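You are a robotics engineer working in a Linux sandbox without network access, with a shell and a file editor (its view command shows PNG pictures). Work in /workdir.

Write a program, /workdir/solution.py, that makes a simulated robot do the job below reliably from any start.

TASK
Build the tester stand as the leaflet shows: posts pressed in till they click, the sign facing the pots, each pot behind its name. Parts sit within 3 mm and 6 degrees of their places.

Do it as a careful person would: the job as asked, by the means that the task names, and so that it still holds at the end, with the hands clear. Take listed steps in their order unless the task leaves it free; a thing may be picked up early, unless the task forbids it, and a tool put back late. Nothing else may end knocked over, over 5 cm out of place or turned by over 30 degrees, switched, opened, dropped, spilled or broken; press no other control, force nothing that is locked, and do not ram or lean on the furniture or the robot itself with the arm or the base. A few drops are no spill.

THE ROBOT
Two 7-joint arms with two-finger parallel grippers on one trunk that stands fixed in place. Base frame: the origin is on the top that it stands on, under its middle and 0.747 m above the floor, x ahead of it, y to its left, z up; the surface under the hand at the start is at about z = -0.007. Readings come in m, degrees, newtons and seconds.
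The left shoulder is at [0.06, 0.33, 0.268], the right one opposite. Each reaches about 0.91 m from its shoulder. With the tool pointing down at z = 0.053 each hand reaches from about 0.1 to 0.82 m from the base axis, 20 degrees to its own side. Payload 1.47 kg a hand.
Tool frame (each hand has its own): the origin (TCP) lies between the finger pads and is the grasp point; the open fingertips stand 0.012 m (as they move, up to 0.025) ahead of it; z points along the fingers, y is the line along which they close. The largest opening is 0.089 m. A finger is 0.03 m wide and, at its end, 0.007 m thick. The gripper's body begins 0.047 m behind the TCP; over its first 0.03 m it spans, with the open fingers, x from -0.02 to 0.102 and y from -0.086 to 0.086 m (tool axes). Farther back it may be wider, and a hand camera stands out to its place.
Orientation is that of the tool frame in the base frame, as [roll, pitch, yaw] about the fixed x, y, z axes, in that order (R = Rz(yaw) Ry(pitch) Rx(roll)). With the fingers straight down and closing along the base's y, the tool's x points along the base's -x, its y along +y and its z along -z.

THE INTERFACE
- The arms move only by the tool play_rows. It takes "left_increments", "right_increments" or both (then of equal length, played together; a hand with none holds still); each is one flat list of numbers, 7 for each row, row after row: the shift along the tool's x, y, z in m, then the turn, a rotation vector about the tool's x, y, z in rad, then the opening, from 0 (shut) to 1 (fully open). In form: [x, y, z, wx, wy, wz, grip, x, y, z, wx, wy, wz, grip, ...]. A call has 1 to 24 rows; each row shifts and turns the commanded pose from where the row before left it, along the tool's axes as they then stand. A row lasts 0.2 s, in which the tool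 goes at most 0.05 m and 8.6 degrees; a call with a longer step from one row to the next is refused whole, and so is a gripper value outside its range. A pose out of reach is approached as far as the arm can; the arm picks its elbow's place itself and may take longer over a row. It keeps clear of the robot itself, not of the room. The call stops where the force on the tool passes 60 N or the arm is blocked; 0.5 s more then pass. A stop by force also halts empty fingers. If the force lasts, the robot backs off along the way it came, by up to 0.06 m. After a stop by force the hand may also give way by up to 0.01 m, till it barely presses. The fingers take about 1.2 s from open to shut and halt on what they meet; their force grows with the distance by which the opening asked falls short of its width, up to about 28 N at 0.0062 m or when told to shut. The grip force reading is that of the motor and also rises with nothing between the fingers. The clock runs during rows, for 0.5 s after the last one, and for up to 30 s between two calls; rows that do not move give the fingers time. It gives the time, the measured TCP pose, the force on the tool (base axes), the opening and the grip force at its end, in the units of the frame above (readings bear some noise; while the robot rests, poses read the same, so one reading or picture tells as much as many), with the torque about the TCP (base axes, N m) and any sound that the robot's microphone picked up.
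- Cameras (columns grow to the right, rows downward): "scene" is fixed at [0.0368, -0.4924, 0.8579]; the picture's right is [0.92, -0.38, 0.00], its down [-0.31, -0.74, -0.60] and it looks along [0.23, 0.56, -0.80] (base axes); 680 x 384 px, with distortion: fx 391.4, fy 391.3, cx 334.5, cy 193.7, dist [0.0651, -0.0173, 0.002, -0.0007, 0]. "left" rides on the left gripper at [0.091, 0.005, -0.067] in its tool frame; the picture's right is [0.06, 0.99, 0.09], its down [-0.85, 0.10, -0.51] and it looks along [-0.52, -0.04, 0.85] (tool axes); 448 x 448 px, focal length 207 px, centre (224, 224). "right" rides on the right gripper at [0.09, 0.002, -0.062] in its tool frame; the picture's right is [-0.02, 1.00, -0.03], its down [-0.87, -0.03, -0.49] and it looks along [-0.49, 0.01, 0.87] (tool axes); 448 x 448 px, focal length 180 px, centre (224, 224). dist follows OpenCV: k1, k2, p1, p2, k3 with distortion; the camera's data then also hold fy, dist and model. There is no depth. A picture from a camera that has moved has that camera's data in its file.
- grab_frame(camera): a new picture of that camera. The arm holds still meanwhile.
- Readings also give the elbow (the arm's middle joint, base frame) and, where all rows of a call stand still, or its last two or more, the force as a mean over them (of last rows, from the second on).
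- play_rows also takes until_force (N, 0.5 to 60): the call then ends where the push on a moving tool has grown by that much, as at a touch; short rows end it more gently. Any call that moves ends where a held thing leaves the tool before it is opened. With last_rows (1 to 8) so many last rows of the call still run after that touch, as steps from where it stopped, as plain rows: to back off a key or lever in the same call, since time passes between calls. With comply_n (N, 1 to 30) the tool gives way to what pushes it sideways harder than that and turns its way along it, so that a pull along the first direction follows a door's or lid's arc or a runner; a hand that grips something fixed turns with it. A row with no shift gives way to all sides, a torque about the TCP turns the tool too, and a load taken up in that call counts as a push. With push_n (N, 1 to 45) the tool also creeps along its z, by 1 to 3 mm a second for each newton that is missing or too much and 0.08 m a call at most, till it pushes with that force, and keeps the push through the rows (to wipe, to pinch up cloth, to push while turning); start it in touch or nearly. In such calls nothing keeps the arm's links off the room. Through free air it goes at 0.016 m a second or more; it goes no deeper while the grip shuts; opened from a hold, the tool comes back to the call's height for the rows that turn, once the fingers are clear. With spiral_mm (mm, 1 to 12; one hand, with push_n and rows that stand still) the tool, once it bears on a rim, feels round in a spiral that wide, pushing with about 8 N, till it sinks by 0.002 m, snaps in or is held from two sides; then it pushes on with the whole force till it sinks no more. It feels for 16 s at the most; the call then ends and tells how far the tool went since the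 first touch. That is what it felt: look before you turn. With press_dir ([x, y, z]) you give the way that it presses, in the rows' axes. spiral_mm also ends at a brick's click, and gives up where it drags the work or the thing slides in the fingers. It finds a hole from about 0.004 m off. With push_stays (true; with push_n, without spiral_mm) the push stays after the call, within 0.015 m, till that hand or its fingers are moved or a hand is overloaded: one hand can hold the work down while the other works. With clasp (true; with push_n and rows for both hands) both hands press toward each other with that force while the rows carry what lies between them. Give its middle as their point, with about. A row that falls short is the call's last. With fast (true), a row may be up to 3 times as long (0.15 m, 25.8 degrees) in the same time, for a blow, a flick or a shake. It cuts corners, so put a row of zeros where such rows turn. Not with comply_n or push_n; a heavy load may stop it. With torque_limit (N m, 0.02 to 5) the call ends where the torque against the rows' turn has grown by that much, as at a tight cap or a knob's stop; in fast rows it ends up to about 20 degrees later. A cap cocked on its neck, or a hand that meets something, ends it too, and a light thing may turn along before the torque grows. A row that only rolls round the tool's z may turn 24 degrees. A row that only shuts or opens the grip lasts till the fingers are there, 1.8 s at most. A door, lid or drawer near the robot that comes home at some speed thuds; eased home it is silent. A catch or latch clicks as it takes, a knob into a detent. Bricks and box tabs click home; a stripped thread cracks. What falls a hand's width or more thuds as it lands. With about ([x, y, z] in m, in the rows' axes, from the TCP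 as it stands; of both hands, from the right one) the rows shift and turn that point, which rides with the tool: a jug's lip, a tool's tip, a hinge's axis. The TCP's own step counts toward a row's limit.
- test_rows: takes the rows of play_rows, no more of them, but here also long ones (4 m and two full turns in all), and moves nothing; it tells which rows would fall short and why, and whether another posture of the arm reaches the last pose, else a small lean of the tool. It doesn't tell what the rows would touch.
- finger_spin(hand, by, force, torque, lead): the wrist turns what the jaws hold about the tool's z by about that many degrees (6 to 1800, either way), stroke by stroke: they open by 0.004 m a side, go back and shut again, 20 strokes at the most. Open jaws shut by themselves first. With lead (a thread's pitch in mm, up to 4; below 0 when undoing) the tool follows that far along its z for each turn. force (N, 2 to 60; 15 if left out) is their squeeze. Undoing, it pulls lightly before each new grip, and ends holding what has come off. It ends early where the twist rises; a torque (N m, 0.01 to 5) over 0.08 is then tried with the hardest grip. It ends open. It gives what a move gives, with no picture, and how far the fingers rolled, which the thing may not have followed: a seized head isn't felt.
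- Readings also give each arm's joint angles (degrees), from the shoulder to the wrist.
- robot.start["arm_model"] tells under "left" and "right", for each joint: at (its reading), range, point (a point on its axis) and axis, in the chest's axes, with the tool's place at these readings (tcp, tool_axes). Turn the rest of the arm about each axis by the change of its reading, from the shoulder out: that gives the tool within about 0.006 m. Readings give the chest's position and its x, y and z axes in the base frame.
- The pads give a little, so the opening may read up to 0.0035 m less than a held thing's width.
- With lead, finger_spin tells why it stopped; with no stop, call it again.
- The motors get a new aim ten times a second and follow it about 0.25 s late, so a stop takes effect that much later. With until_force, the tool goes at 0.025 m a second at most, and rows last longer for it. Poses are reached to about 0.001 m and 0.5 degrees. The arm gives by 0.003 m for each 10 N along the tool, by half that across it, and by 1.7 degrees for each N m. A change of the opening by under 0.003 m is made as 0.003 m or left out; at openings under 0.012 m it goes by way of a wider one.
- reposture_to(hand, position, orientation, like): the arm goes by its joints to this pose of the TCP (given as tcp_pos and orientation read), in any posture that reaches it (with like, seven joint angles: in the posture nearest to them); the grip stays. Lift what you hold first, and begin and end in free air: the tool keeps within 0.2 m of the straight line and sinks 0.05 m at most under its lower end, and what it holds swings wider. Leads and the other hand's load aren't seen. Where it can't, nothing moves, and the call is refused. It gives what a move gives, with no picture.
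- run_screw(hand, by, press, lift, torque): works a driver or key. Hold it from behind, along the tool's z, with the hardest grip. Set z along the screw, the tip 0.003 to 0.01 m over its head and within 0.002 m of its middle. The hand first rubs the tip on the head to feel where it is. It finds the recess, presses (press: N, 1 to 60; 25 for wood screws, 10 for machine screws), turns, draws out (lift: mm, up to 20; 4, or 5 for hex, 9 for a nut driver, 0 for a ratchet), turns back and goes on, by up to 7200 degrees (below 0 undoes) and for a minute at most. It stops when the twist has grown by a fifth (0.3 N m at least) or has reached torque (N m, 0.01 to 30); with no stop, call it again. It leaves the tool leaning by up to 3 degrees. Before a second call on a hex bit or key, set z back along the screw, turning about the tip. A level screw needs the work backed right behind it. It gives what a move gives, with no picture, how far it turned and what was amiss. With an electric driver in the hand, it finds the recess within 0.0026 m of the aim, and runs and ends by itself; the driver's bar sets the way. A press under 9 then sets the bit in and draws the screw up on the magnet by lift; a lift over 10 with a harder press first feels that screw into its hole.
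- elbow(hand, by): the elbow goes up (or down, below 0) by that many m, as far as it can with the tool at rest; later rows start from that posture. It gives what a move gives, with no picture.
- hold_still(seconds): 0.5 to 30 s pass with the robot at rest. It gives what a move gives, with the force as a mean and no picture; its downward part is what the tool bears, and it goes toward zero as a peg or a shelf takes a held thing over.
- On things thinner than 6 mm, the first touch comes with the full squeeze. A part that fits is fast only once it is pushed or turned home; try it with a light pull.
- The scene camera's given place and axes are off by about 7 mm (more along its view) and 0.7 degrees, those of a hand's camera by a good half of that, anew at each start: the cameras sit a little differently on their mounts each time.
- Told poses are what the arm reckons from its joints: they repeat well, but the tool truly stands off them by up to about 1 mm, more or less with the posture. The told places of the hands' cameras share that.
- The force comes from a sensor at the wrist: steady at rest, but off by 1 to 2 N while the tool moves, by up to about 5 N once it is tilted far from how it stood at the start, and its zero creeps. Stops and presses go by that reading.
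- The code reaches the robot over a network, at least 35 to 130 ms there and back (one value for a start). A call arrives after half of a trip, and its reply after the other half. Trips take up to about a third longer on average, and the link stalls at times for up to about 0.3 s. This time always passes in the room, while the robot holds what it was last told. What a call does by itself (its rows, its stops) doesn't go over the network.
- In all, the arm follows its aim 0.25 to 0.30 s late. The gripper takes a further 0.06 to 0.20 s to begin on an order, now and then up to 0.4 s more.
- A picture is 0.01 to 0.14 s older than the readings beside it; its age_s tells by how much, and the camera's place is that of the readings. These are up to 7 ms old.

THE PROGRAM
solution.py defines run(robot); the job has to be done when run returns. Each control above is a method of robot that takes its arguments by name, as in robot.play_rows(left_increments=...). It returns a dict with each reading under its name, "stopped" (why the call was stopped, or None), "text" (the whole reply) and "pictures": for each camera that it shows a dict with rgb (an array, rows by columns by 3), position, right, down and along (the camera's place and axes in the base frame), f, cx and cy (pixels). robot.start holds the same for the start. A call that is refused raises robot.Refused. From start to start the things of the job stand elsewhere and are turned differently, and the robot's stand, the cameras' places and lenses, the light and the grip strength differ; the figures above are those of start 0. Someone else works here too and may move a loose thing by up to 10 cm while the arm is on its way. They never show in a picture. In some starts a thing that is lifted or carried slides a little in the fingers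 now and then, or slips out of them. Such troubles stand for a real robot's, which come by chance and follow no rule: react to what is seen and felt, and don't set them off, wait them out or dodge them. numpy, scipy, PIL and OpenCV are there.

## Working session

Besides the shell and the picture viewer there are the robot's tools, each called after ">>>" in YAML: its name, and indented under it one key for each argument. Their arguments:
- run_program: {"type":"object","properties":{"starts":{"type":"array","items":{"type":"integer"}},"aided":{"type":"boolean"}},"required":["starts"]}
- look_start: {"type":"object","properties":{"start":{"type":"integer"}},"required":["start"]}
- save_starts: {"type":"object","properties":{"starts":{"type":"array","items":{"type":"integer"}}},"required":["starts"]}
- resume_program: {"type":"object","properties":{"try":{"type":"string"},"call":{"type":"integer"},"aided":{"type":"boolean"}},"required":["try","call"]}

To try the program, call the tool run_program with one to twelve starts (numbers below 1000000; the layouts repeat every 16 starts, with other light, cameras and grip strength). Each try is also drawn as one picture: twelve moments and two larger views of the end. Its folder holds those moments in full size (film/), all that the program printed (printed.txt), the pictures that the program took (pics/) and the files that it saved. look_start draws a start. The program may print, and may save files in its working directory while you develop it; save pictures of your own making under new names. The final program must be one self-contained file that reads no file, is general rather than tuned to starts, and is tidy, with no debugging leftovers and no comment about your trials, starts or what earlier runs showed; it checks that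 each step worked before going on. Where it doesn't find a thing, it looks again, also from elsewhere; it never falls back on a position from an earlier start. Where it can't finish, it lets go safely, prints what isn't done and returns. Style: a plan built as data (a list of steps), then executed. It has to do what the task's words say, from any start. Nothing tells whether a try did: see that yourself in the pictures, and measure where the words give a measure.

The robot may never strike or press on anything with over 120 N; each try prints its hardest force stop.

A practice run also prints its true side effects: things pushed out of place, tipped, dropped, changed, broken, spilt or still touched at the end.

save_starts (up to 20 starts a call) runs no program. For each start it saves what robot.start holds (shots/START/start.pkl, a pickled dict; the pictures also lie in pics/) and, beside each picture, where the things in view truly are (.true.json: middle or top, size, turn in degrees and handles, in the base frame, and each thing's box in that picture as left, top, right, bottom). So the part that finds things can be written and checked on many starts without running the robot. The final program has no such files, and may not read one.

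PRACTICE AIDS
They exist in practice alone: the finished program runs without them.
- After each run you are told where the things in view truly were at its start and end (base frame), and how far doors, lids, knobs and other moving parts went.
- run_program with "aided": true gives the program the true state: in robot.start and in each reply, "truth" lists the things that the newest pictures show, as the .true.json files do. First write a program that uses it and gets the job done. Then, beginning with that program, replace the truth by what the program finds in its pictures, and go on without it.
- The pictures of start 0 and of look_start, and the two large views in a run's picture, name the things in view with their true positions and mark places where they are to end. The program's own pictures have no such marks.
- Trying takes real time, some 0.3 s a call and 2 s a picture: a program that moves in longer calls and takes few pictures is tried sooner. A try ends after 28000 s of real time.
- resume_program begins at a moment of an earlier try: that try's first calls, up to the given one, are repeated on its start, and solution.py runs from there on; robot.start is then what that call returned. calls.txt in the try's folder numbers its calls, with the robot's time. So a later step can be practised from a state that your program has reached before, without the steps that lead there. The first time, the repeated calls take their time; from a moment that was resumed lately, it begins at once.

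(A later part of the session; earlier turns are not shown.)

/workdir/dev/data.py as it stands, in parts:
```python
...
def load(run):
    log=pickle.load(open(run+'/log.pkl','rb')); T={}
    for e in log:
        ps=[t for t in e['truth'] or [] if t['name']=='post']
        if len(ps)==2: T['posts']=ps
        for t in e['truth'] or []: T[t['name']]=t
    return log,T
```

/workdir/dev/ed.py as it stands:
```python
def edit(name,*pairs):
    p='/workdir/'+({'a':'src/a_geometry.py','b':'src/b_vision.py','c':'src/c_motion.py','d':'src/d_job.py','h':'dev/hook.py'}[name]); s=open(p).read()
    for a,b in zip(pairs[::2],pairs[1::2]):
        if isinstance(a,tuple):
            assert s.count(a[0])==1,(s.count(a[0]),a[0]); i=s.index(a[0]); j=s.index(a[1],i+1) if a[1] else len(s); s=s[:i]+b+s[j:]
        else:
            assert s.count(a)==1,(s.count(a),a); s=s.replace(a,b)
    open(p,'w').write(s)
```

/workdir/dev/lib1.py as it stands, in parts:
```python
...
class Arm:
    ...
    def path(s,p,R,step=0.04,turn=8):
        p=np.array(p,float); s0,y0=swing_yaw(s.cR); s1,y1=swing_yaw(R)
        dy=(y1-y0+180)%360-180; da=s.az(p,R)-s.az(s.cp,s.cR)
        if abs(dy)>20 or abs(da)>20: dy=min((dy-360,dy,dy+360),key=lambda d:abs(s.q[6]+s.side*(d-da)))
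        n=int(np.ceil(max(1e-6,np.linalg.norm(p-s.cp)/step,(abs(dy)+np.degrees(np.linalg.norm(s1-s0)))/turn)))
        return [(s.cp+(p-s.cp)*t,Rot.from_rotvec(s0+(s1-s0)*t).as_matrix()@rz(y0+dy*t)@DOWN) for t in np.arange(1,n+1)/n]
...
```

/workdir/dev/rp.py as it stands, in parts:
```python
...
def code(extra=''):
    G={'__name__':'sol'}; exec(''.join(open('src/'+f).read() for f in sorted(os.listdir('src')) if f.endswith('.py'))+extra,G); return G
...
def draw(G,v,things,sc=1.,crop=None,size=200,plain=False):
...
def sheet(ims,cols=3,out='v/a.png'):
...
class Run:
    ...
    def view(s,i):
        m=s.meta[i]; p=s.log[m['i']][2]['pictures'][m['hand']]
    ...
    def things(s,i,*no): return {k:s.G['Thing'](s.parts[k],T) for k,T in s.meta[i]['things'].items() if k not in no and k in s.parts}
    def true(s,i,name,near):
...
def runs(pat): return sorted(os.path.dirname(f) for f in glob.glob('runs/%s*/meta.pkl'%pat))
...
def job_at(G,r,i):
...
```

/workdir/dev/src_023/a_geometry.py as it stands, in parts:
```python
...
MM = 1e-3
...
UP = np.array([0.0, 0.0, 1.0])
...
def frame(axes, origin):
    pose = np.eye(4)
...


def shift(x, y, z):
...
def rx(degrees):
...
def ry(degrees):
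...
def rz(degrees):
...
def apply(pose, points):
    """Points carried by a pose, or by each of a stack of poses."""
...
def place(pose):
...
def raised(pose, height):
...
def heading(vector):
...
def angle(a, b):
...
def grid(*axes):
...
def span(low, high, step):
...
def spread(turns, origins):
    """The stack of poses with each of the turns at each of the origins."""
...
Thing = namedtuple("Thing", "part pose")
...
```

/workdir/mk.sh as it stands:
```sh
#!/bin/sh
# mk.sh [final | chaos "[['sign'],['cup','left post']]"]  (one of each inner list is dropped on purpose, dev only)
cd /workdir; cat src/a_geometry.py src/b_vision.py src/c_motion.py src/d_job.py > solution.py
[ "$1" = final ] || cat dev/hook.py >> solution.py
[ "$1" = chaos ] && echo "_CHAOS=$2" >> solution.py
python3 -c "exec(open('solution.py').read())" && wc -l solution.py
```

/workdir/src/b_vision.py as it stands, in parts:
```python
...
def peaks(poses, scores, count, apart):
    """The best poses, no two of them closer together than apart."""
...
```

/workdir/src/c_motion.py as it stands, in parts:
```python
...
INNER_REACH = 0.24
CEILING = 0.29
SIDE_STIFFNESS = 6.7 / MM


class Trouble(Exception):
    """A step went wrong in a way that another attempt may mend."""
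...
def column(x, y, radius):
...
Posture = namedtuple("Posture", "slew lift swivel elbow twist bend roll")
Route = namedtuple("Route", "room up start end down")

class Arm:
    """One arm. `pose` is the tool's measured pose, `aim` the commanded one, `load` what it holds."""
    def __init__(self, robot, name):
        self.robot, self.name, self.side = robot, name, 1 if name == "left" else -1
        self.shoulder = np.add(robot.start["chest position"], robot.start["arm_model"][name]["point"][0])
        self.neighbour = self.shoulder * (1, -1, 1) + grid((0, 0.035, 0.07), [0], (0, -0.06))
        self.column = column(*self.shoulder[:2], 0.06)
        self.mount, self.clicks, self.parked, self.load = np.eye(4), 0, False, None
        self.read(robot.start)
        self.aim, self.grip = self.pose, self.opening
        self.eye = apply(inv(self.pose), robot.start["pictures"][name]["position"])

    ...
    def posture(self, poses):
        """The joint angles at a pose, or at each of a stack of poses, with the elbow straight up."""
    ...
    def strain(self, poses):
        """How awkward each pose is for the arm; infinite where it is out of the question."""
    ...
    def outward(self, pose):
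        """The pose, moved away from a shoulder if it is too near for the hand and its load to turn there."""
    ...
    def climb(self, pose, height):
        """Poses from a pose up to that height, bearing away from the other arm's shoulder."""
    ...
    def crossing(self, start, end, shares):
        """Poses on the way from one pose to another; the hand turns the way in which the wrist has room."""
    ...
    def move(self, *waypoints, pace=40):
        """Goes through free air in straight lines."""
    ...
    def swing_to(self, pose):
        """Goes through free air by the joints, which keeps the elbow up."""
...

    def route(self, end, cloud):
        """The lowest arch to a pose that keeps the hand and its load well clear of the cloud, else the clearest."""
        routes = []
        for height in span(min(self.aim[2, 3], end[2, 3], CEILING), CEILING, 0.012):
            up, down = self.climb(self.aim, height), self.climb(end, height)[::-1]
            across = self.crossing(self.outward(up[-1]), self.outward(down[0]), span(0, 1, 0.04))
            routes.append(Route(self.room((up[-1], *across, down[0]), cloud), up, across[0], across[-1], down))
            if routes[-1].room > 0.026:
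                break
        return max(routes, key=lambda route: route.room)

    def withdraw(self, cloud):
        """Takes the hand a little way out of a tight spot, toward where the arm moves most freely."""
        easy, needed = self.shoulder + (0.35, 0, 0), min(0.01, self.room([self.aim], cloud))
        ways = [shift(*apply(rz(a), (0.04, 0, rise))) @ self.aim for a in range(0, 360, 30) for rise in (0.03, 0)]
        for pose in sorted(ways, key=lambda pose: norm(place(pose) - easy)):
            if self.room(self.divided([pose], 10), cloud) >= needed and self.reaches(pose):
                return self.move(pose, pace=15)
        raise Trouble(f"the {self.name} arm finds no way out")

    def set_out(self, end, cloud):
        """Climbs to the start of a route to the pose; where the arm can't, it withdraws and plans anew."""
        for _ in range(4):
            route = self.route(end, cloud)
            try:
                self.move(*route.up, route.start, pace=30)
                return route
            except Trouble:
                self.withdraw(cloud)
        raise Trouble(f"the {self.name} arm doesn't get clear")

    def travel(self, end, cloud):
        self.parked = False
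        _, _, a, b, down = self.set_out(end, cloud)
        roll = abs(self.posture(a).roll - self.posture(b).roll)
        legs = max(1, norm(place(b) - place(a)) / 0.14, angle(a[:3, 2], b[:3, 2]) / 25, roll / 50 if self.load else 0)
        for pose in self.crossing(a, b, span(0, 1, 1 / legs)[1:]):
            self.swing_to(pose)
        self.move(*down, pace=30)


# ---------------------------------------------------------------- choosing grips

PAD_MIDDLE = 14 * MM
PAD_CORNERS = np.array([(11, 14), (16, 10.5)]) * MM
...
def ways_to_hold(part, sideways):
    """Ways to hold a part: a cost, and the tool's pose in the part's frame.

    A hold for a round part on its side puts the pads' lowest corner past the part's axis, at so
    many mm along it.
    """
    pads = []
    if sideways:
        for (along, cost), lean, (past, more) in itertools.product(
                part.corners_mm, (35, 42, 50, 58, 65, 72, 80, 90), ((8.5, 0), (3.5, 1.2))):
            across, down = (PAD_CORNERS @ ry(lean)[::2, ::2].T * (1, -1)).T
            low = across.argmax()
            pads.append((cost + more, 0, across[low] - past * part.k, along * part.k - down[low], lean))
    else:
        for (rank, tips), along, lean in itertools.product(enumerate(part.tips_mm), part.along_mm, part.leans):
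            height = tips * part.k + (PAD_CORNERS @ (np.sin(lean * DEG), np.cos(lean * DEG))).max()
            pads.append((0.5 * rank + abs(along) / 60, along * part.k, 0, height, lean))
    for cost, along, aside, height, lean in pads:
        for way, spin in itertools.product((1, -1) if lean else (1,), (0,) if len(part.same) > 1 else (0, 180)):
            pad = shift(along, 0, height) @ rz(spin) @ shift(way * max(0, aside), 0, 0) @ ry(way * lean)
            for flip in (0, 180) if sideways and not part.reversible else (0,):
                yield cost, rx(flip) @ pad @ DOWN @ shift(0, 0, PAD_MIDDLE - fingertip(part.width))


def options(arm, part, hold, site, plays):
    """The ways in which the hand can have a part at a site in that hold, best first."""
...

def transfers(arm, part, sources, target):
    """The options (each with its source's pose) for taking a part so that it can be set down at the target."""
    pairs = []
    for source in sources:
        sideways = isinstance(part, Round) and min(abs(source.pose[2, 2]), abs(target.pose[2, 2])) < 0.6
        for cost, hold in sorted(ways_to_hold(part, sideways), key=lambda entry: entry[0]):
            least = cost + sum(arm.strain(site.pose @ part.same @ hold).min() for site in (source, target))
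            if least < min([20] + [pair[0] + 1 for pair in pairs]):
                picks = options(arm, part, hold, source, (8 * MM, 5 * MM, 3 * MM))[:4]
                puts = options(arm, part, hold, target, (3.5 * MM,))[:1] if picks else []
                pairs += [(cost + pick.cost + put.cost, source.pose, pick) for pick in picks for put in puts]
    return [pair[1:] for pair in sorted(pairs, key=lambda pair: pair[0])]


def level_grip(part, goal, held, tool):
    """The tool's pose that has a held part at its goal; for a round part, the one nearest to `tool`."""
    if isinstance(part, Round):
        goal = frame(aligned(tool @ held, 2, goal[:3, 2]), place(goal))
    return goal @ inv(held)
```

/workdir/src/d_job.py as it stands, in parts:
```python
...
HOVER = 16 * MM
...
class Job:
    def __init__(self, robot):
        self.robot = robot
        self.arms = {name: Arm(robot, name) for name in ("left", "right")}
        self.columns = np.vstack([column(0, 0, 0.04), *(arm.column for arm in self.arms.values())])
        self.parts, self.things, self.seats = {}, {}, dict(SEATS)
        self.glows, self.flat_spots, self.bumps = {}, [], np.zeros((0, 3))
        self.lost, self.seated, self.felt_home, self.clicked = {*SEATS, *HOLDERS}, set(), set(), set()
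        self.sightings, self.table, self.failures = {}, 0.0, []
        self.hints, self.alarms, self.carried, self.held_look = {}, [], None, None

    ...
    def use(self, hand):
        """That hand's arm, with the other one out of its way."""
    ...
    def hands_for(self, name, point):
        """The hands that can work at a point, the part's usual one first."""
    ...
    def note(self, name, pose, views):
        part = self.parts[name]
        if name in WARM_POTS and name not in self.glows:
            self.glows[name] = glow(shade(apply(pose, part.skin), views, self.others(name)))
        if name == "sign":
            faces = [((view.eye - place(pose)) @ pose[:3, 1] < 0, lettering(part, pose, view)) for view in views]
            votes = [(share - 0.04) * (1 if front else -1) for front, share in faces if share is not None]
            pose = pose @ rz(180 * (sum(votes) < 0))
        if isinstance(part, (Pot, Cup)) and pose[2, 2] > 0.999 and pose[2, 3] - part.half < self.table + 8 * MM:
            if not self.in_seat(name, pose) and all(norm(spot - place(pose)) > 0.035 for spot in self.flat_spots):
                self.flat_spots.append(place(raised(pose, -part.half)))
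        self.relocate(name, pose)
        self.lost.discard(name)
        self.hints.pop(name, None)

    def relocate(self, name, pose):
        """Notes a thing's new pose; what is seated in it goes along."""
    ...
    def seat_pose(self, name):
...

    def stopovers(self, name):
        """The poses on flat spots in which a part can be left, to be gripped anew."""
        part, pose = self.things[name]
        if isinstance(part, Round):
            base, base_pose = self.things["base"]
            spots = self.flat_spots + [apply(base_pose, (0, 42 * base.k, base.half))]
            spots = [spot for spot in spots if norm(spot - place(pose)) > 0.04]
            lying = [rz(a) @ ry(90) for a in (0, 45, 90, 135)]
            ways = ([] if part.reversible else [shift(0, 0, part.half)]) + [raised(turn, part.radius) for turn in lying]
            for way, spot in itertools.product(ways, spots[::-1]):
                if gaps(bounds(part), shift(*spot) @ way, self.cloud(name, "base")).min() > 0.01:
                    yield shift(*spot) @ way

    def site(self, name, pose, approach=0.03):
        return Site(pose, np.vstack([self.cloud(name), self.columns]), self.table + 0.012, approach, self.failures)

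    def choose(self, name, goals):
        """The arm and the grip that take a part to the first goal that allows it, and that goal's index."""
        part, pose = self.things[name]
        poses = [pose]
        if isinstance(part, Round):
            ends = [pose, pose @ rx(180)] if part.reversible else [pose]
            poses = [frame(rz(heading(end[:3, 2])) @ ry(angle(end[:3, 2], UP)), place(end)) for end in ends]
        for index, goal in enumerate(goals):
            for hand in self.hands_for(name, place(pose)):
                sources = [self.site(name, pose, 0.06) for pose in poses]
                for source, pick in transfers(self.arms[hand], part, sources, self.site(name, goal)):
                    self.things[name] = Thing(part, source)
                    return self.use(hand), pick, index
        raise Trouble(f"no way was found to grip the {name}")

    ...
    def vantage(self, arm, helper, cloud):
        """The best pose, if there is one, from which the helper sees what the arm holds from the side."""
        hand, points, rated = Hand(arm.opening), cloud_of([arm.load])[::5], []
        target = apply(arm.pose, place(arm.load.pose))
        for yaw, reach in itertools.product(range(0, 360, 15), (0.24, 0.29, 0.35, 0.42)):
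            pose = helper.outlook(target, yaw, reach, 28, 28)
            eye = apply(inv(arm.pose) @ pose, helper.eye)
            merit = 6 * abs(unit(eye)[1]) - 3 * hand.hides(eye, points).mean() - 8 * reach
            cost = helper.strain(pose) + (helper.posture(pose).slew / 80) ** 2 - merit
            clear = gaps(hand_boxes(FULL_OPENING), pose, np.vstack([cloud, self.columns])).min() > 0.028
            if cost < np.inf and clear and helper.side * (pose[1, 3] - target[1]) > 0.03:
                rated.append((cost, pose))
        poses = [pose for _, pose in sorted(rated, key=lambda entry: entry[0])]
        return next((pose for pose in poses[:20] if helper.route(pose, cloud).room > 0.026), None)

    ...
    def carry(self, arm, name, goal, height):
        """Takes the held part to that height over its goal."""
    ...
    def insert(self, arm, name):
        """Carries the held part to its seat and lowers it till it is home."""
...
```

View /workdir/v/a.png

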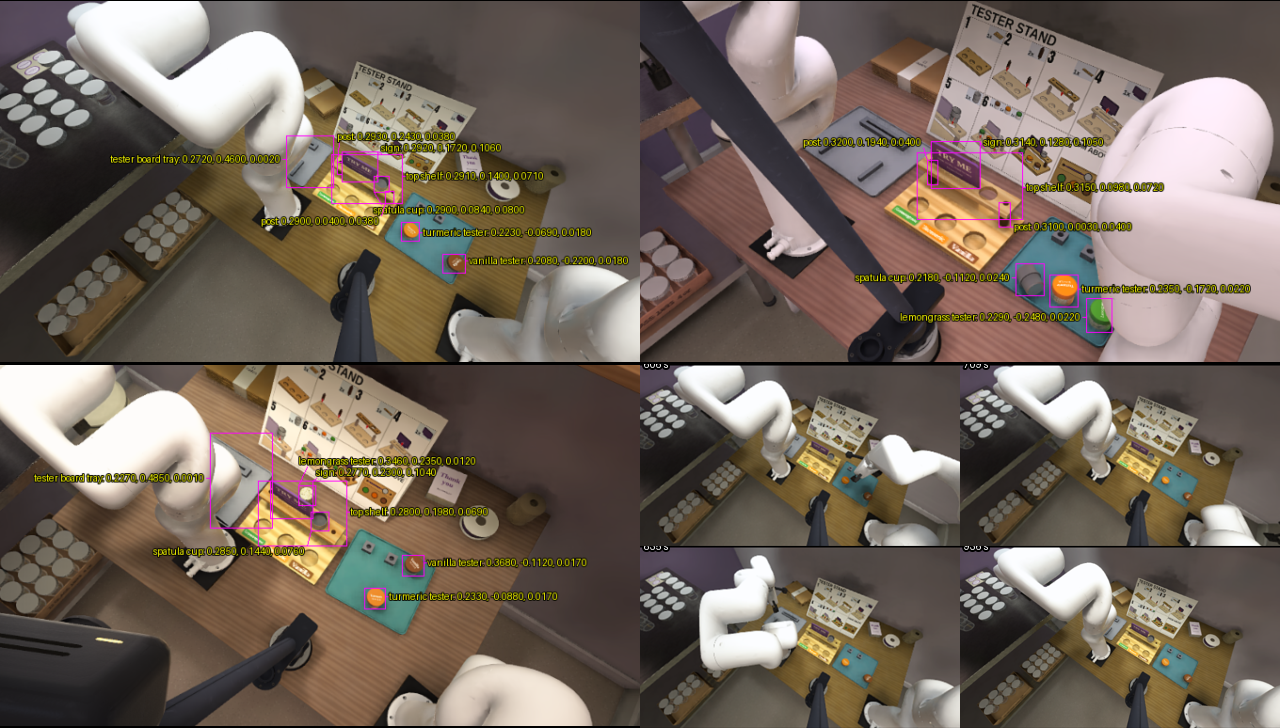

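```bash
cd /workdir && export OPENBLAS_NUM_THREADS=1; cat > dev/y1.py <<'E'
import sys,time; sys.path.insert(0,'dev')
from rp import *
G=code(); globals().update({k:v for k,v in G.items() if k not in('run','__name__')})
r=Run(G,'026_100')
print([(i,t['centre'],t['tilt']) for i,m in enumerate(r.meta) if i>80 for t in m['truth'] or [] if 'lemongrass' in t['name']][-6:])
for run,name in (('026_104','cup'),('026_106','lemongrass pot')):
    r=Run(G,run); i=len(r.meta)-1; j=job_at(G,r,i)
    part,T=j.things[name]; print(run,place(T)*1e3,T[:3,2].round(2).tolist(),r.true(i,name,place(T))['centre'])
    t=time.time(); goals=[j.seat_pose(name),*j.stopovers(name)]; print(len(goals))
    try: a,o,k=j.choose(name,goals); print(a.name,o.cost,k)
    except Exception as e: print(e,time.time()-t)
    src=j.site(name,frame(rz(heading(T[:3,2]))@ry(angle(T[:3,2],UP)),place(T)),.06)
    for h,a in j.arms.items():
      for sw in (True,False):
        os_=[(c+o.cost,angle(hold[:3,2],-UP)) for c,hold in ways_to_hold(part,sw) for o in options(a,part,hold,src,(8e-3,5e-3,3e-3))]
        print(h,sw,len(os_),np.round(sorted(os_)[:8],1).tolist())
    if name=='cup': sheet([draw(G,r.view(k),j.things,1.5,place(T)) for k in (i-2,i-1,i)])
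E
python3 dev/y1.py
```

```text
[(157, [0.311, 0.111, 0.034], 89), (158, [0.311, 0.111, 0.034], 89), (159, [0.311, 0.111, 0.034], 89), (160, [0.311, 0.111, 0.034], 89), (161, [0.311, 0.111, 0.034], 89), (162, [0.311, 0.111, 0.034], 89)]
026_104 [ 217.9 -111.9   24.2] [0.56, 0.82, -0.1] [0.218, -0.112, 0.024]
1
no way was found to grip the cup 4.3375632762908936
left True 109 [[0.4, 90.0], [1.1, 80.0], [1.2, 80.0], [1.2, 90.0], [1.6, 90.0], [1.6, 90.0], [1.7, 80.0], [1.7, 90.0]]
left False 0 []
right True 65 [[2.0, 90.0], [2.4, 80.0], [2.5, 80.0], [2.6, 90.0], [2.6, 100.0], [2.7, 90.0], [2.9, 90.0], [3.0, 80.0]]
right False 0 []
026_106 [349.  235.3   9.9] [-0.06, -0.01, -1.0] [0.346, 0.235, 0.012]
12
no way was found to grip the lemongrass pot 301.72289180755615
left True 3 [[4.9, 145.0], [5.6, 145.0], [6.6, 145.0]]
left False 0 []
right True 2 [[4.5, 145.0], [5.5, 145.0]]
right False 0 []
```

View /workdir/v/a.png

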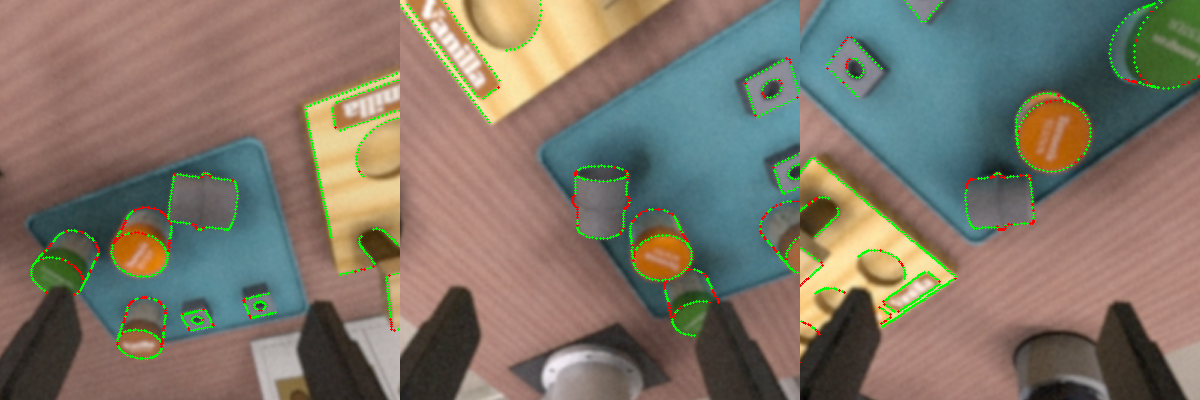

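```bash
cd /workdir && export OPENBLAS_NUM_THREADS=1 && cp -r src dev/src_026 && python3 - <<'E'
import sys; sys.path.insert(0,'dev')
from ed import edit
edit('c',
"CEILING = 0.29\n","CEILING = 0.29\nBERTH = 0.026\n",
'Route = namedtuple("Route", "room up start end down")','Route = namedtuple("Route", "room up stops down")',
"""        self.column = column(*self.shoulder[:2], 0.06)
""","""        self.column = column(*self.shoulder[:2], 0.06)
        self.trunk = np.vstack([self.column, self.column * (1, -1, 1), column(0, 0, 0.04)])
""",
('    def route(self, end, cloud):','    def withdraw('),
'''    def stops(self, start, end, bow):
        """A crossing that bows so far toward the robot, in legs short enough for the arm to keep close to it."""
        roll = abs(self.posture(start).roll - self.posture(end).roll) if self.load else 0
        legs = max(1, (norm(place(end) - place(start)) + bow) / 0.14, angle(start[:3, 2], end[:3, 2]) / 25, roll / 50)
        shares = span(0, 1, 1 / legs)
        return [self.outward(shift(-bow * np.sin(np.pi * t), 0, 0) @ pose)
                for t, pose in zip(shares, self.crossing(start, end, shares))]

    def is_easy(self, poses, end):
        """Whether a detour on the way to a pose keeps off the robot and is not much more awkward than that pose."""
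        return self.strain(np.array(poses)).max() < self.strain(end) + 1.5 and self.room(poses, self.trunk) > 0.02

    def gate(self, end, cloud):
        """The pose at or just beside `end` over which there is most room to come down."""
        needed = min(5 * MM, self.room([end], cloud)) - 0.5 * MM
        gates = [shift(*apply(rz(a), (out, 0, 0.014))) @ end for out in (0.02, 0.04) for a in range(0, 360, 30)]
        gates = [gate for gate in gates if self.is_easy([gate, raised(gate, 0.04)], end)
                 and self.room(np.linspace(gate, end, 8), cloud) > needed]
        return max([end, *gates], key=lambda gate: min(BERTH + MM, self.room(
            [raised(gate, end[2, 3] - gate[2, 3] + height) for height in (0.02, 0.05, 0.09)], cloud)))

    def route(self, end, cloud):
        """The lowest arch to a pose that keeps the hand and its load well clear of the cloud, else the clearest.

        A part that would roll away if it fell is taken round what is in the way rather than over it.
        """
        rolls = self.load and isinstance(self.load.part, Round)
        gate, bows = (self.gate(end, cloud), (0, 0.04, 0.08)) if rolls else (end, (0,))
        routes = []
        for height, bow in itertools.product(span(min(self.aim[2, 3], end[2, 3], CEILING), CEILING, 0.012), bows):
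            up, down = self.climb(self.aim, height), self.climb(gate, height)[::-1]
            stops = self.stops(self.outward(up[-1]), self.outward(down[0]), bow)
            shares = span(0, 1, 0.04 * (len(stops) - 1))
            across = [pose for a, b in itertools.pairwise(stops) for pose in self.crossing(a, b, shares)]
            if not bow or self.is_easy(across, end):
                routes.append(Route(self.room((up[-1], *across, down[0]), cloud), up, stops, [*down, end]))
            if routes[-1].room > BERTH:
                break
        return max(routes, key=lambda route: route.room)

''',
"self.move(*route.up, route.start, pace=30)","self.move(*route.up, route.stops[0], pace=30)",
("        _, _, a, b, down = self.set_out(end, cloud)",'\n\n# ---------------------------------------------------------------- choosing'),
'''        route = self.set_out(end, cloud)
        for pose in route.stops[1:]:
            self.swing_to(pose)
        self.move(*route.down, pace=30)
''',
"for flip in (0, 180) if sideways and not part.reversible else (0,):","for flip in (0, 180) if isinstance(part, Round) and not part.reversible else (0,):",
('def transfers(','def level_grip'),
'''def best_transfer(arm, part, sources, target, picks):
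    """The best source and option for taking a part so that it can be set down at the target, if there is one.

    `picks` keeps the options at the sources from one target to the next.
    """
    best, bar = None, 20
    for index, source in enumerate(sources):
        sideways = isinstance(part, Round) and min(abs(source.pose[2, 2]), abs(target.pose[2, 2])) < 0.6
        for cost, hold in sorted(ways_to_hold(part, sideways), key=lambda entry: entry[0]):
            key = arm.name, index, hold.tobytes()
            if picks.get(key) == [] or cost + sum(
                    arm.strain(site.pose @ part.same @ hold).min() for site in (source, target)) > bar:
                continue
            if key not in picks:
                picks[key] = options(arm, part, hold, source, (8 * MM, 5 * MM, 3 * MM))[:1]
            for pick in picks[key]:
                for put in options(arm, part, hold, target, (3.5 * MM,))[:1]:
                    if not best or cost + pick.cost + put.cost < bar:
                        best, bar = (source.pose, pick), cost + pick.cost + put.cost
    return best


''')
edit('d',
"""        self.columns = np.vstack([column(0, 0, 0.04), *(arm.column for arm in self.arms.values())])
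""","""        self.trunk = self.arms["left"].trunk
""",
"np.vstack([self.cloud(name), self.columns])","np.vstack([self.cloud(name), self.trunk])",
"np.vstack([cloud, self.columns])","np.vstack([cloud, self.trunk])",
"helper.route(pose, cloud).room > 0.026","helper.route(pose, cloud).room > BERTH",
"self.glows, self.flat_spots, self.bumps = {}, [], np.zeros((0, 3))","self.glows, self.bumps = {}, np.zeros((0, 3))",
("        if isinstance(part, (Pot, Cup)) and pose[2, 2] > 0.999","        self.relocate(name, pose)\n        self.lost.discard"),"",
('    def stopovers(self, name):','    def site('),
'''    def free_spots(self, name):
        """A few flat spots on the tray's floor and the back of the base, away from other things and the shoulders."""
        (base, base_pose), (rim, tray_pose) = self.things["base"], self.things["right rim"]
        a, b = np.maximum(rim.cloud[:, :2].max(0, initial=0) - 0.045, 0)
        floor = apply(tray_pose, grid(span(-a, a, 0.015), span(-b, b, 0.015), [-6.5 * MM] if a and b else []))
        spots = np.vstack([apply(base_pose, (0, 42 * base.k, base.half)), floor])
        cloud = self.cloud(name, "base", "right rim")
        room = np.array([norm(cloud[:, :2] - spot[:2], axis=1).min() for spot in spots])
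        elbow_room = np.min([norm((spots - arm.shoulder)[:, :2], axis=1) for arm in self.arms.values()], axis=0)
        free = (room > self.parts[name].half + 0.01) & (norm(spots - place(self.things[name].pose), axis=1) > 0.03)
        merit = np.minimum(room, 0.07) + 0.3 * np.minimum(elbow_room, 0.33)
        return peaks(spread([np.eye(4)], spots[free]), merit[free], 3, 0.04)

    def stopovers(self, name):
        """The poses in which a part can be left, to be gripped anew."""
        part, pose = self.things[name]
        if not isinstance(part, Round):
            return []
        ways = [raised(rz(a) @ ry(90), part.radius) for a in range(0, 180 if part.reversible else 360, 45)]
        if not part.reversible:
            ways = [shift(0, 0, part.half), *ways] + [raised(rx(180), part.half)] * int(pose[2, 2] < -0.6)
        return [spot @ way for way, spot in itertools.product(ways, self.free_spots(name))]

''',
('        for index, goal in enumerate(goals):\n            for hand','        raise Trouble(f"no way was found to grip'),
'''        sources, picks = [self.site(name, pose, 0.06) for pose in poses], {}
        for (index, goal), hand in itertools.product(enumerate(goals), self.hands_for(name, place(pose))):
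            best = best_transfer(self.arms[hand], part, sources, self.site(name, goal), picks)
            if best:
                self.things[name] = Thing(part, best[0])
                return self.use(hand), best[1], index
''')
E
grep -ah STOPOVER runs/0{16,19,20,21,22,23}*/printed.txt | cut -c1-150
```

```text
134|188  choose right [377.8 -11.9 27.3] yaw 10 tilt 0 cost 2.3 open 39 STOPOVER [278.2 201.1 20.6] yaw 0.0 tilt 90.0
152|214  choose right [373.2 -14.7 28.2] yaw 11 tilt 10 cost 4.5 open 39 STOPOVER [277.3 201.2 19.7] yaw 0.0 tilt 90.0
158|222  choose right [378.9 -15.1 28.7] yaw 10 tilt 0 cost 2.2 open 39 STOPOVER [279.0 201.3 21.4] yaw 0.0 tilt 90.0
393|582  choose left [205.6 233.6 41.5] yaw 93 tilt 31 cost 4.8 open 62 STOPOVER [310.1 -201.2 18.8] yaw 0.0 tilt 90.0
120|176  choose right [377.9 -14.3 28.5] yaw 10 tilt 0 cost 2.1 open 39 STOPOVER [277.4 201.2 20.9] yaw 0.0 tilt 90.0
153|222  choose right [378.6 -13.5 28.1] yaw 10 tilt 0 cost 2.0 open 39 STOPOVER [277.9 201.7 20.3] yaw 0.0 tilt 90.0
```

```bash
cd /workdir && export OPENBLAS_NUM_THREADS=1 && python3 - <<'E'
import sys; sys.path.insert(0,'dev')
from ed import edit
edit('d',
"""        elbow_room = np.min([norm((spots - arm.shoulder)[:, :2], axis=1) for arm in self.arms.values()], axis=0)
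""","""        elbow_room = norm((spots - self.arms["right"].shoulder)[:, :2], axis=1)
""","away from other things and the shoulders.","away from other things and the shoulder.")
E
cat > dev/y2.py <<'E'
import sys,time; sys.path.insert(0,'dev')
from rp import *
G=code(); globals().update({k:v for k,v in G.items() if k not in('run','__name__')})
out=[]
def trav(a,end,cloud):
    t=time.time(); R_=a.route(end,cloud); g=(place(R_.down[-2])-place(end))*1e3
    s=np.array([place(p) for p in R_.stops]); bow=(np.linspace(s[0,0],s[-1,0],len(s))-s[:,0]).max()
    out.append('%3.0f r%2.0f g%2.0f b%2.0f n%d %2.0fs'%(R_.stops[0][2,3]*1e3,min(99,R_.room*1e3),norm(g[:2]),bow*1e3,len(s)-1,time.time()-t))
Arm.travel=trav; Arm.check_reach=lambda *a:0
seen=set()
for d in runs('02')[::-1]:
    L=int(d.split('start')[1])%16
    r=Run(G,d)
    if L in seen or not any(m['name']=='vanilla pot' for m in r.meta): continue
    seen.add(L); out.clear(); done=set()
    for i,m in enumerate(r.meta):
        if m['load'] is not None and m['name'] not in done and isinstance(r.parts[m['name']],Round):
            done.add(m['name']); j=job_at(G,r,i); n=m['name']; j.things.pop(n,None)
            try: j.carry(j.arms[m['hand']],n,j.seat_pose(n),j.seats[n].depth*1e-3+HOVER)
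            except Trouble: out.append('-'*22)
    print('%2d'%L,' | '.join(out),flush=True)
E
timeout 560 python3 dev/y2.py
```

```text
15 102 r39 g 0 b 0 n3  1s | 125 r94 g 0 b 0 n2  1s | 170 r35 g40 b 0 n3  1s | 147 r26 g20 b77 n4  3s | 160 r29 g40 b35 n2  3s | 161 r37 g20 b 0 n3  2s
12  95 r29 g 0 b 0 n3  1s | 104 r32 g 0 b 0 n4  1s | 140 r26 g40 b35 n3  1s | 111 r28 g20 b35 n3  2s | 111 r33 g20 b35 n3  2s |  86 r28 g20 b32 n3  1s
11 111 r39 g 0 b 0 n3  1s | 111 r34 g 0 b 0 n2  1s | 174 r37 g40 b 0 n2  1s | 164 r28 g20 b28 n4  2s | 152 r26 g 0 b69 n3  1s | 162 r36 g20 b 0 n3  2s
 9 150 r26 g 0 b 0 n3  1s | 111 r30 g 0 b 0 n1  1s | 158 r28 g40 b 0 n3  1s | 113 r27 g20 b80 n4  2s | 136 r28 g20 b40 n2  2s |  89 r27 g20 b 0 n2  1s
 5 163 r99 g 0 b 0 n3  1s | 101 r29 g 0 b 0 n1  1s | 160 r28 g40 b 0 n2  1s | 115 r26 g20 b 0 n2  1s |  91 r29 g20 b40 n2  1s | 149 r41 g40 b 0 n3  1s
 2 171 r29 g 0 b 0 n3  1s | 112 r51 g 0 b 0 n1  1s | 174 r29 g40 b 0 n2  1s | 137 r32 g40 b 0 n3  2s | 105 r26 g20 b 0 n3  1s |  92 r28 g20 b35 n3  1s
 0 102 r27 g 0 b 0 n3  1s | 118 r29 g 0 b 0 n2  1s | 153 r27 g40 b 0 n3  1s | 112 r28 g20 b80 n4  2s | 113 r27 g20 b35 n3  1s |  89 r32 g20 b35 n3  1s
13 103 r32 g 0 b 0 n3  0s | 103 r54 g 0 b 0 n2  1s | 158 r30 g40 b 0 n3  1s | 137 r28 g20 b40 n4  2s | 125 r27 g20 b69 n3  2s | 125 r29 g20 b38 n3  1s
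 8 164 r28 g 0 b 0 n3  1s | 107 r55 g 0 b 0 n1  1s | 173 r41 g40 b 0 n3  1s | 127 r28 g20 b40 n4  2s |  92 r28 g20 b35 n3  1s |  92 r29 g20 b35 n3  1s
14 149 r27 g 0 b80 n4  1s | 102 r45 g 0 b 0 n1  0s | 158 r39 g40 b 0 n3  1s | 125 r37 g20 b40 n4  2s | 112 r27 g20 b35 n3  2s | 101 r33 g20 b40 n2  1s
10 127 r99 g 0 b 0 n3  1s | ---------------------- | 170 r35 g40 b 0 n2  1s | 232 r99 g20 b 0 n3  3s |  88 r28 g20 b35 n3  1s |  88 r29 g20 b69 n3  1s
 7  95 r27 g 0 b 0 n3  1s | 101 r28 g 0 b 0 n4  1s | 164 r27 g40 b 0 n4  1s |  87 r27 g20 b35 n3  1s | 112 r37 g20 b35 n3  2s |  88 r28 g20 b35 n3  1s
 6 101 r35 g 0 b 0 n3  1s | 103 r26 g 0 b 0 n2  1s | 153 r27 g40 b 0 n3  1s | 112 r27 g20 b35 n3  1s | 112 r29 g20 b35 n3  1s |  89 r30 g20 b40 n2  1s
 4 163 r29 g 0 b80 n4  1s | 104 r89 g 0 b 0 n1  1s | 171 r49 g40 b 0 n3  1s | 126 r35 g40 b35 n3  1s |  88 r29 g20 b40 n2  1s |  89 r29 g20 b35 n3  1s
 3 104 r68 g 0 b 0 n3  1s | 123 r30 g 0 b 0 n4  2s | 172 r37 g40 b 0 n3  1s | 125 r30 g20 b35 n3  2s | 125 r33 g20 b35 n3  2s |  89 r26 g20 b35 n3  1s
 1 103 r27 g 0 b 0 n3  1s | 112 r27 g 0 b 0 n4  1s | 164 r48 g40 b 0 n3  1s | 111 r26 g40 b35 n3  1s | 100 r26 g20 b69 n3  2s |  88 r28 g20 b35 n3  1s
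```

```bash
cd /workdir && export OPENBLAS_NUM_THREADS=1; ./mk.sh chaos "[['cup','lemongrass pot'],['turmeric pot','vanilla pot']]"; awk 'length>120' src/*.py
```

```text
2086 solution.py
```

>>> run_program:
  starts: [104,100,106,108,111,102,103,109]
  aided: true

```text
start 104: the program ran to its end; ended at 1066 s after 683 calls; force stops 0; side effects: none; picture: runs/027_start104/film.png
truly, at the start (base frame, m): top shelf middle [0.223, 0.44, 0.014], turned 155.0 degrees; sign middle [0.383, 0.392, 0.043], turned 85.0 degrees; spatula cup middle [0.221, -0.097, 0.025], turned 116.0 degrees; lemongrass tester middle [0.23, -0.248, 0.022], turned 25.0 degrees; turmeric tester middle [0.235, -0.171, 0.022], turned 123.0 degrees; vanilla tester middle [0.333, -0.227, 0.022], turned 76.0 degrees; post middle [0.351, -0.107, 0.043], turned 27.0 degrees; post middle [0.347, -0.172, 0.043], turned -93.0 degrees; tester stand leaflet middle [0.54, 0.083, 0.141], turned -94.0 degrees; tester stand base middle [0.269, 0.101, 0.006], turned -93.0 degrees; tester pot tray middle [0.287, -0.169, 0.008], turned -93.0 degrees; tester board tray middle [0.323, 0.397, 0.006], turned -95.0 degrees; card pack middle [0.618, -0.234, 0.013], turned -119.0 degrees; ribbon reel middle [0.567, -0.336, 0.01], turned -95.0 degrees; mailer bundle middle [0.639, 0.47, 0.019], turned -93.0 degrees
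truly, at the end (base frame, m): top shelf middle [0.316, 0.1, 0.072], turned -92.0 degrees; sign middle [0.317, 0.13, 0.105], turned -92.0 degrees; spatula cup middle [0.314, 0.048, 0.078], turned -34.0 degrees; lemongrass tester middle [0.248, 0.178, 0.023], turned 152.0 degrees; turmeric tester middle [0.243, 0.103, 0.023], turned -31.0 degrees; vanilla tester middle [0.241, 0.027, 0.023], turned -138.0 degrees; post middle [0.32, 0.195, 0.04], turned 55.0 degrees; post middle [0.312, 0.004, 0.04], turned -71.0 degrees
                                                                                                                                                                                                                                                                                                                                                                                                                                                                                                                                                                                                                                                                                                                                                                                                                                                                                                                                                                                                                                                                                                                                                                                                                                                                                                                                                                                                                                                                                                                                                                                                                                                                                                                                                                                                                                                                                                                                              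                                                                                                                                                                                                                                                                                                                                                                                                                                                                                                                                                                                                                                                    .

start 100: the program ran to its end; ended at 859 s after 594 calls; force stops 0; side effects: none; picture: runs/027_start100/film.png
truly, at the start (base frame, m): top shelf middle [0.184, 0.501, 0.013], turned -163.0 degrees; sign middle [0.336, 0.459, 0.041], turned 90.0 degrees; spatula cup middle [0.31, -0.2, 0.021], turned 38.0 degrees; lemongrass tester middle [0.226, -0.128, 0.018], turned -162.0 degrees; turmeric tester middle [0.223, -0.069, 0.018], turned -102.0 degrees; vanilla tester middle [0.208, -0.22, 0.018], turned 159.0 degrees; post middle [0.33, -0.066, 0.041], turned -93.0 degrees; post middle [0.326, -0.135, 0.041], turned -93.0 degrees; tester stand leaflet middle [0.523, 0.158, 0.12], turned -89.0 degrees; mailer bundle middle [0.589, 0.541, 0.012], turned -109.0 degrees; tester board tray middle [0.272, 0.46, 0.002], turned -90.0 degrees; tester pot tray middle [0.262, -0.132, 0.003], turned -93.0 degrees; card pack middle [0.588, -0.146, 0.009], turned -63.0 degrees; tester stand base middle [0.242, 0.142, 0.001], turned -91.0 degrees; ribbon reel middle [0.56, -0.277, 0.006], turned -120.0 degrees
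truly, at the end (base frame, m): top shelf middle [0.291, 0.141, 0.071], turned -90.0 degrees; sign middle [0.292, 0.173, 0.106], turned -90.0 degrees; spatula cup middle [0.291, 0.085, 0.078], turned 6.0 degrees; lemongrass tester middle [0.215, 0.222, 0.019], turned -52.0 degrees; turmeric tester middle [0.215, 0.142, 0.019], turned 97.0 degrees; vanilla tester middle [0.213, 0.063, 0.019], turned -66.0 degrees; post middle [0.29, 0.04, 0.038], turned -81.0 degrees; post middle [0.293, 0.243, 0.038], turned -55.0 degrees; tester board tray middle [0.272, 0.46, 0.002], turned -90.0 degrees
                                                                                                                                                                                                                                                                                                                                                                                                                                                                                                                                                                                                                                                                                                                                                                                                                                                                                                                                                                                                                                                                                                                                                                                                                                                                                                                                                                                                                                                                                                                                                                                                                                                                                                                                                                                                                                                                        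                                                                                                                                                                                                                                                                                                                                                                                                                                                                                                                                                                                                                                                                                                                          .

start 106: the program ran to its end; ended at 1038 s after 724 calls; force stops 0; side effects: none; picture: runs/027_start106/film.png
truly, at the start (base frame, m): top shelf middle [0.157, 0.533, 0.014], turned -34.0 degrees; sign middle [0.29, 0.491, 0.039], turned 95.0 degrees; spatula cup middle [0.238, -0.008, 0.02], turned -18.0 degrees; lemongrass tester middle [0.253, -0.156, 0.017], turned 105.0 degrees; turmeric tester middle [0.233, -0.088, 0.017], turned -58.0 degrees; vanilla tester middle [0.368, -0.112, 0.017], turned -105.0 degrees; post middle [0.349, -0.018, 0.008], turned 105.0 degrees; post middle [0.352, -0.058, 0.039], turned -80.0 degrees; tester board tray middle [0.227, 0.485, 0.001], turned -85.0 degrees; tester stand leaflet middle [0.514, 0.25, 0.131], turned -85.0 degrees; tester pot tray middle [0.29, -0.069, 0.002], turned -80.0 degrees; tester stand base middle [0.234, 0.198, 0.0], turned -85.0 degrees; mailer bundle middle [0.56, 0.629, 0.013], turned -83.0 degrees; card pack middle [0.629, -0.049, 0.007], turned -77.0 degrees; ribbon reel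 middle [0.593, -0.18, 0.004], turned -31.0 degrees
truly, at the end (base frame, m): top shelf middle [0.282, 0.199, 0.069], turned -85.0 degrees; sign middle [0.279, 0.231, 0.104], turned -85.0 degrees; spatula cup middle [0.286, 0.145, 0.076], turned 104.0 degrees; lemongrass tester middle [0.2, 0.27, 0.018], turned 71.0 degrees; turmeric tester middle [0.207, 0.191, 0.018], turned 85.0 degrees; vanilla tester middle [0.213, 0.114, 0.018], turned -130.0 degrees; post middle [0.273, 0.299, 0.036], turned -43.0 degrees; tester board tray middle [0.227, 0.485, 0.001], turned -85.0 degrees
                                                                                                                                                                                                                                                                                                                                                                                                                                                                                                                                                                                                                                                                                                                                                                                                                                                                                                                                                                                                                                                                                                                                                                                                                                                                                                                                                                                                                                                                                                                                                                                                                                                                                                                                                                                                                                                                           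                                                                                                                                                                                                                                                                                                                                                                                                                                                                                                                                                                                                                                                                                                                       .

start 108: the program ran to its end; ended at 1049 s after 722 calls; force stops 0; side effects: none; picture: runs/027_start108/film.png
truly, at the start (base frame, m): top shelf middle [0.268, 0.36, 0.013], turned 103.0 degrees; sign middle [0.391, 0.283, 0.034], turned 86.0 degrees; spatula cup middle [0.253, -0.175, 0.017], turned 135.0 degrees; lemongrass tester middle [0.264, -0.257, 0.015], turned -104.0 degrees; turmeric tester middle [0.256, -0.315, 0.015], turned 49.0 degrees; vanilla tester middle [0.319, -0.334, 0.015], turned 145.0 degrees; post middle [0.334, -0.219, 0.029], turned -56.0 degrees; post middle [0.375, -0.248, 0.009], turned -161.0 degrees; tester stand leaflet middle [0.538, -0.013, 0.125], turned -93.0 degrees; tester pot tray middle [0.295, -0.256, 0.001], turned -98.0 degrees; ribbon reel middle [0.59, -0.441, 0.005], turned -56.0 degrees; card pack middle [0.645, -0.339, 0.008], turned -130.0 degrees; tester stand base middle [0.284, -0.008, 0.0], turned -93.0 degrees; twine spool middle [0.66, -0.522, 0.031], turned -75.0 degrees; tester board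 tray middle [0.335, 0.286, 0.0], turned -94.0 degrees
truly, at the end (base frame, m): top shelf middle [0.326, -0.01, 0.06], turned -93.0 degrees; sign middle [0.328, 0.019, 0.091], turned -94.0 degrees
                                                                                                                                                                                                                                                                                                                                                                                                                                                                                                                                                                                                                                                                                                                                                                                                                                                                                                                                                                                                                                                                                                                                                                                                                                                                                                                                                                                                                                                                                                                                                                                                                                                                                                                                                                                                                                                                                                                                                                                                                                                                                                                                                                                                                                                                                 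                                                                                                                                                                                                                                                                                                                 .

start 111: the program ran to its end; ended at 930 s after 632 calls; force stops 0; side effects: none; picture: runs/027_start111/film.png
truly, at the start (base frame, m): top shelf middle [0.198, 0.251, 0.015], turned -88.0 degrees; sign middle [0.336, 0.241, 0.038], turned 86.0 degrees; spatula cup middle [0.268, -0.378, 0.019], turned 92.0 degrees; lemongrass tester middle [0.23, -0.314, 0.017], turned 53.0 degrees; turmeric tester middle [0.218, -0.244, 0.017], turned 174.0 degrees; vanilla tester middle [0.341, -0.351, 0.017], turned 64.0 degrees; post middle [0.342, -0.229, 0.039], turned 111.0 degrees; post middle [0.348, -0.298, 0.039], turned -85.0 degrees; tester stand leaflet middle [0.511, -0.035, 0.126], turned -86.0 degrees; tester stand base middle [0.242, -0.034, 0.0], turned -88.0 degrees; tester pot tray middle [0.284, -0.303, 0.001], turned -85.0 degrees; ribbon reel middle [0.566, -0.425, 0.005], turned -68.0 degrees; twine spool middle [0.626, -0.532, 0.036], turned -92.0 degrees; card pack middle [0.629, -0.314, 0.007], turned -95.0 degrees; tester board tray middle [0.251, 0.253, 0.0], turned -88.0 degrees
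truly, at the end (base frame, m): top shelf middle [0.291, -0.033, 0.069], turned -88.0 degrees; sign middle [0.29, -0.001, 0.104], turned -88.0 degrees; spatula cup middle [0.294, -0.087, 0.076], turned 146.0 degrees; turmeric tester middle [0.215, -0.035, 0.018], turned -40.0 degrees; vanilla tester middle [0.218, -0.114, 0.018], turned -90.0 degrees; post middle [0.287, 0.068, 0.036], turned 133.0 degrees; post middle [0.295, -0.133, 0.036], turned -103.0 degrees
                                                                                                                                                                                                                                                                                                                                                                                                                                                                                                                                                                                                                                                                                                                                                                                                                                                                                                                                                                                                                                                                                                                                                                                                                                                                                                                                                                                                                                                                                                                                                                                                                                                                                                                                                                                                                                                                                                                                                                                                        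                                                                                                                                                                                                                                                                                                                                                                                                                                                                                                                                                                                          .

start 102: the program ran to its end; ended at 1071 s after 625 calls; force stops 0; side effects: none; picture: runs/027_start102/film.png
truly, at the start (base frame, m): top shelf middle [0.226, 0.347, 0.015], turned -91.0 degrees; sign middle [0.329, 0.344, 0.037], turned 89.0 degrees; spatula cup middle [0.228, -0.279, 0.019], turned 27.0 degrees; lemongrass tester middle [0.234, -0.159, 0.017], turned -157.0 degrees; turmeric tester middle [0.335, -0.279, 0.017], turned -73.0 degrees; vanilla tester middle [0.244, -0.219, 0.017], turned -23.0 degrees; post middle [0.328, -0.156, 0.037], turned -180.0 degrees; post middle [0.327, -0.217, 0.037], turned -90.0 degrees; tester stand leaflet middle [0.509, 0.046, 0.118], turned -97.0 degrees; tester pot tray middle [0.271, -0.217, 0.003], turned -90.0 degrees; tester stand base middle [0.247, 0.059, 0.002], turned -91.0 degrees; ribbon reel middle [0.533, -0.345, 0.008], turned -129.0 degrees; card pack middle [0.6, -0.248, 0.009], turned -121.0 degrees; twine spool middle [0.65, -0.441, 0.037], turned -63.0 degrees; tester board tray middle [0.273, 0.346, 0.003], turned -91.0 degrees
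truly, at the end (base frame, m): top shelf middle [0.29, 0.058, 0.063], turned -91.0 degrees; sign middle [0.291, 0.086, 0.094], turned -91.0 degrees; spatula cup middle [0.317, -0.217, 0.033], turned -89.0 degrees; lemongrass tester middle [0.234, -0.159, 0.017], turned -157.0 degrees; turmeric tester middle [0.335, -0.279, 0.017], turned -73.0 degrees; vanilla tester middle [0.244, -0.219, 0.017], turned -23.0 degrees; post middle [0.292, 0.147, 0.034], turned -156.0 degrees; post middle [0.288, -0.031, 0.034], turned -94.0 degrees
                                                                                                                                                                                                                                                                                                                                                                                                                                                                                                                                                                                                                                                                                                                                                                                                                                                                                                                                                                                                                                                                                                                                                                                                                                                                                                                                                                                                                                                                                                                                                                                                                                                                                                                                                                                                                                                                                                                                  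                                                                                                                                                                                                                                                                                                                                                                                                                                                                                                                                                                                                                                                                .

start 103: the program ran to its end; ended at 778 s after 552 calls; force stops 0; side effects: none; picture: runs/027_start103/film.png
truly, at the start (base frame, m): top shelf middle [0.241, 0.44, 0.014], turned -150.0 degrees; sign middle [0.39, 0.368, 0.035], turned 84.0 degrees; spatula cup middle [0.268, -0.113, 0.019], turned 22.0 degrees; lemongrass tester middle [0.257, -0.171, 0.017], turned -97.0 degrees; turmeric tester middle [0.252, -0.255, 0.017], turned -150.0 degrees; vanilla tester middle [0.333, -0.238, 0.017], turned -121.0 degrees; post middle [0.334, -0.107, 0.032], turned -120.0 degrees; post middle [0.381, -0.169, 0.01], turned -178.0 degrees; tester pot tray middle [0.296, -0.18, 0.003], turned -94.0 degrees; tester stand leaflet middle [0.552, 0.045, 0.124], turned -91.0 degrees; card pack middle [0.619, -0.249, 0.01], turned -109.0 degrees; ribbon reel middle [0.56, -0.343, 0.008], turned -123.0 degrees; tester board tray middle [0.319, 0.38, 0.002], turned -96.0 degrees; tester stand base middle [0.273, 0.086, 0.002], turned -94.0 degrees; twine spool middle [0.582, -0.445, 0.039], turned -68.0 degrees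; mailer bundle middle [0.632, 0.439, 0.015], turned -78.0 degrees
truly, at the end (base frame, m): top shelf middle [0.316, 0.084, 0.064], turned -94.0 degrees; sign middle [0.319, 0.113, 0.095], turned -95.0 degrees; spatula cup middle [0.312, 0.035, 0.07], turned -8.0 degrees; lemongrass tester middle [0.253, 0.161, 0.018], turned 38.0 degrees; turmeric tester middle [0.248, 0.089, 0.018], turned 76.0 degrees; vanilla tester middle [0.242, 0.017, 0.018], turned 26.0 degrees; post middle [0.323, 0.174, 0.034], turned -96.0 degrees; post middle [0.309, -0.008, 0.034], turned 103.0 degrees
                                                                                                                                                                                                                                                                                                                                                                                                                                                                                                                                                                                                                                                                                                                                                                                                                                                                                                                                                                                                                                                                                                                                                                                                                                                                                                                                                                                                                                                                                                                                                                                                                                                                                                                                                                                                                                                                         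                                                                                                                                                                                                                                                                                                                                                                                                                                                                                                                                                                                                                                                                                                                         .

start 109: the program ran to its end; ended at 846 s after 598 calls; force stops 0; side effects: none; picture: runs/027_start109/film.png
truly, at the start (base frame, m): top shelf middle [0.27, 0.278, 0.015], turned -96.0 degrees; sign middle [0.375, 0.266, 0.037], turned -96.0 degrees; spatula cup middle [0.231, -0.22, 0.02], turned 61.0 degrees; lemongrass tester middle [0.235, -0.335, 0.017], turned -137.0 degrees; turmeric tester middle [0.215, -0.285, 0.017], turned 152.0 degrees; vanilla tester middle [0.304, -0.366, 0.017], turned 29.0 degrees; post middle [0.325, -0.224, 0.037], turned 151.0 degrees; post middle [0.318, -0.285, 0.037], turned -96.0 degrees; tester stand leaflet middle [0.523, -0.022, 0.131], turned -97.0 degrees; ribbon reel middle [0.526, -0.454, 0.007], turned -115.0 degrees; twine spool middle [0.613, -0.568, 0.037], turned -95.0 degrees; card pack middle [0.598, -0.327, 0.01], turned -99.0 degrees; tester stand base middle [0.266, -0.01, 0.002], turned -96.0 degrees; tester pot tray middle [0.261, -0.279, 0.004], turned -96.0 degrees; tester board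 tray middle [0.318, 0.273, 0.003], turned -96.0 degrees
truly, at the end (base frame, m): top shelf middle [0.309, -0.015, 0.064], turned -97.0 degrees; sign middle [0.313, 0.014, 0.096], turned -96.0 degrees; spatula cup middle [0.304, -0.064, 0.07], turned -56.0 degrees; lemongrass tester middle [0.249, 0.064, 0.018], turned -62.0 degrees; turmeric tester middle [0.242, -0.008, 0.018], turned -68.0 degrees; vanilla tester middle [0.234, -0.079, 0.018], turned -152.0 degrees; post middle [0.32, 0.075, 0.035], turned -85.0 degrees
                                                                                                                                                                                                                                                                                                                                                                                                                                                                                                                                                                                                                                                                                                                                                                                                                                                                                                                                                                                                                                                                                                                                                                                                                                                                                                                                                                                                                                                                                                                                                                                                                                                                                                                                                                                                                                                                                                                                     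                                                                                                                                                                                                                                                                                                                                                                                                                                                                                                                                                                                                                                                             .
```

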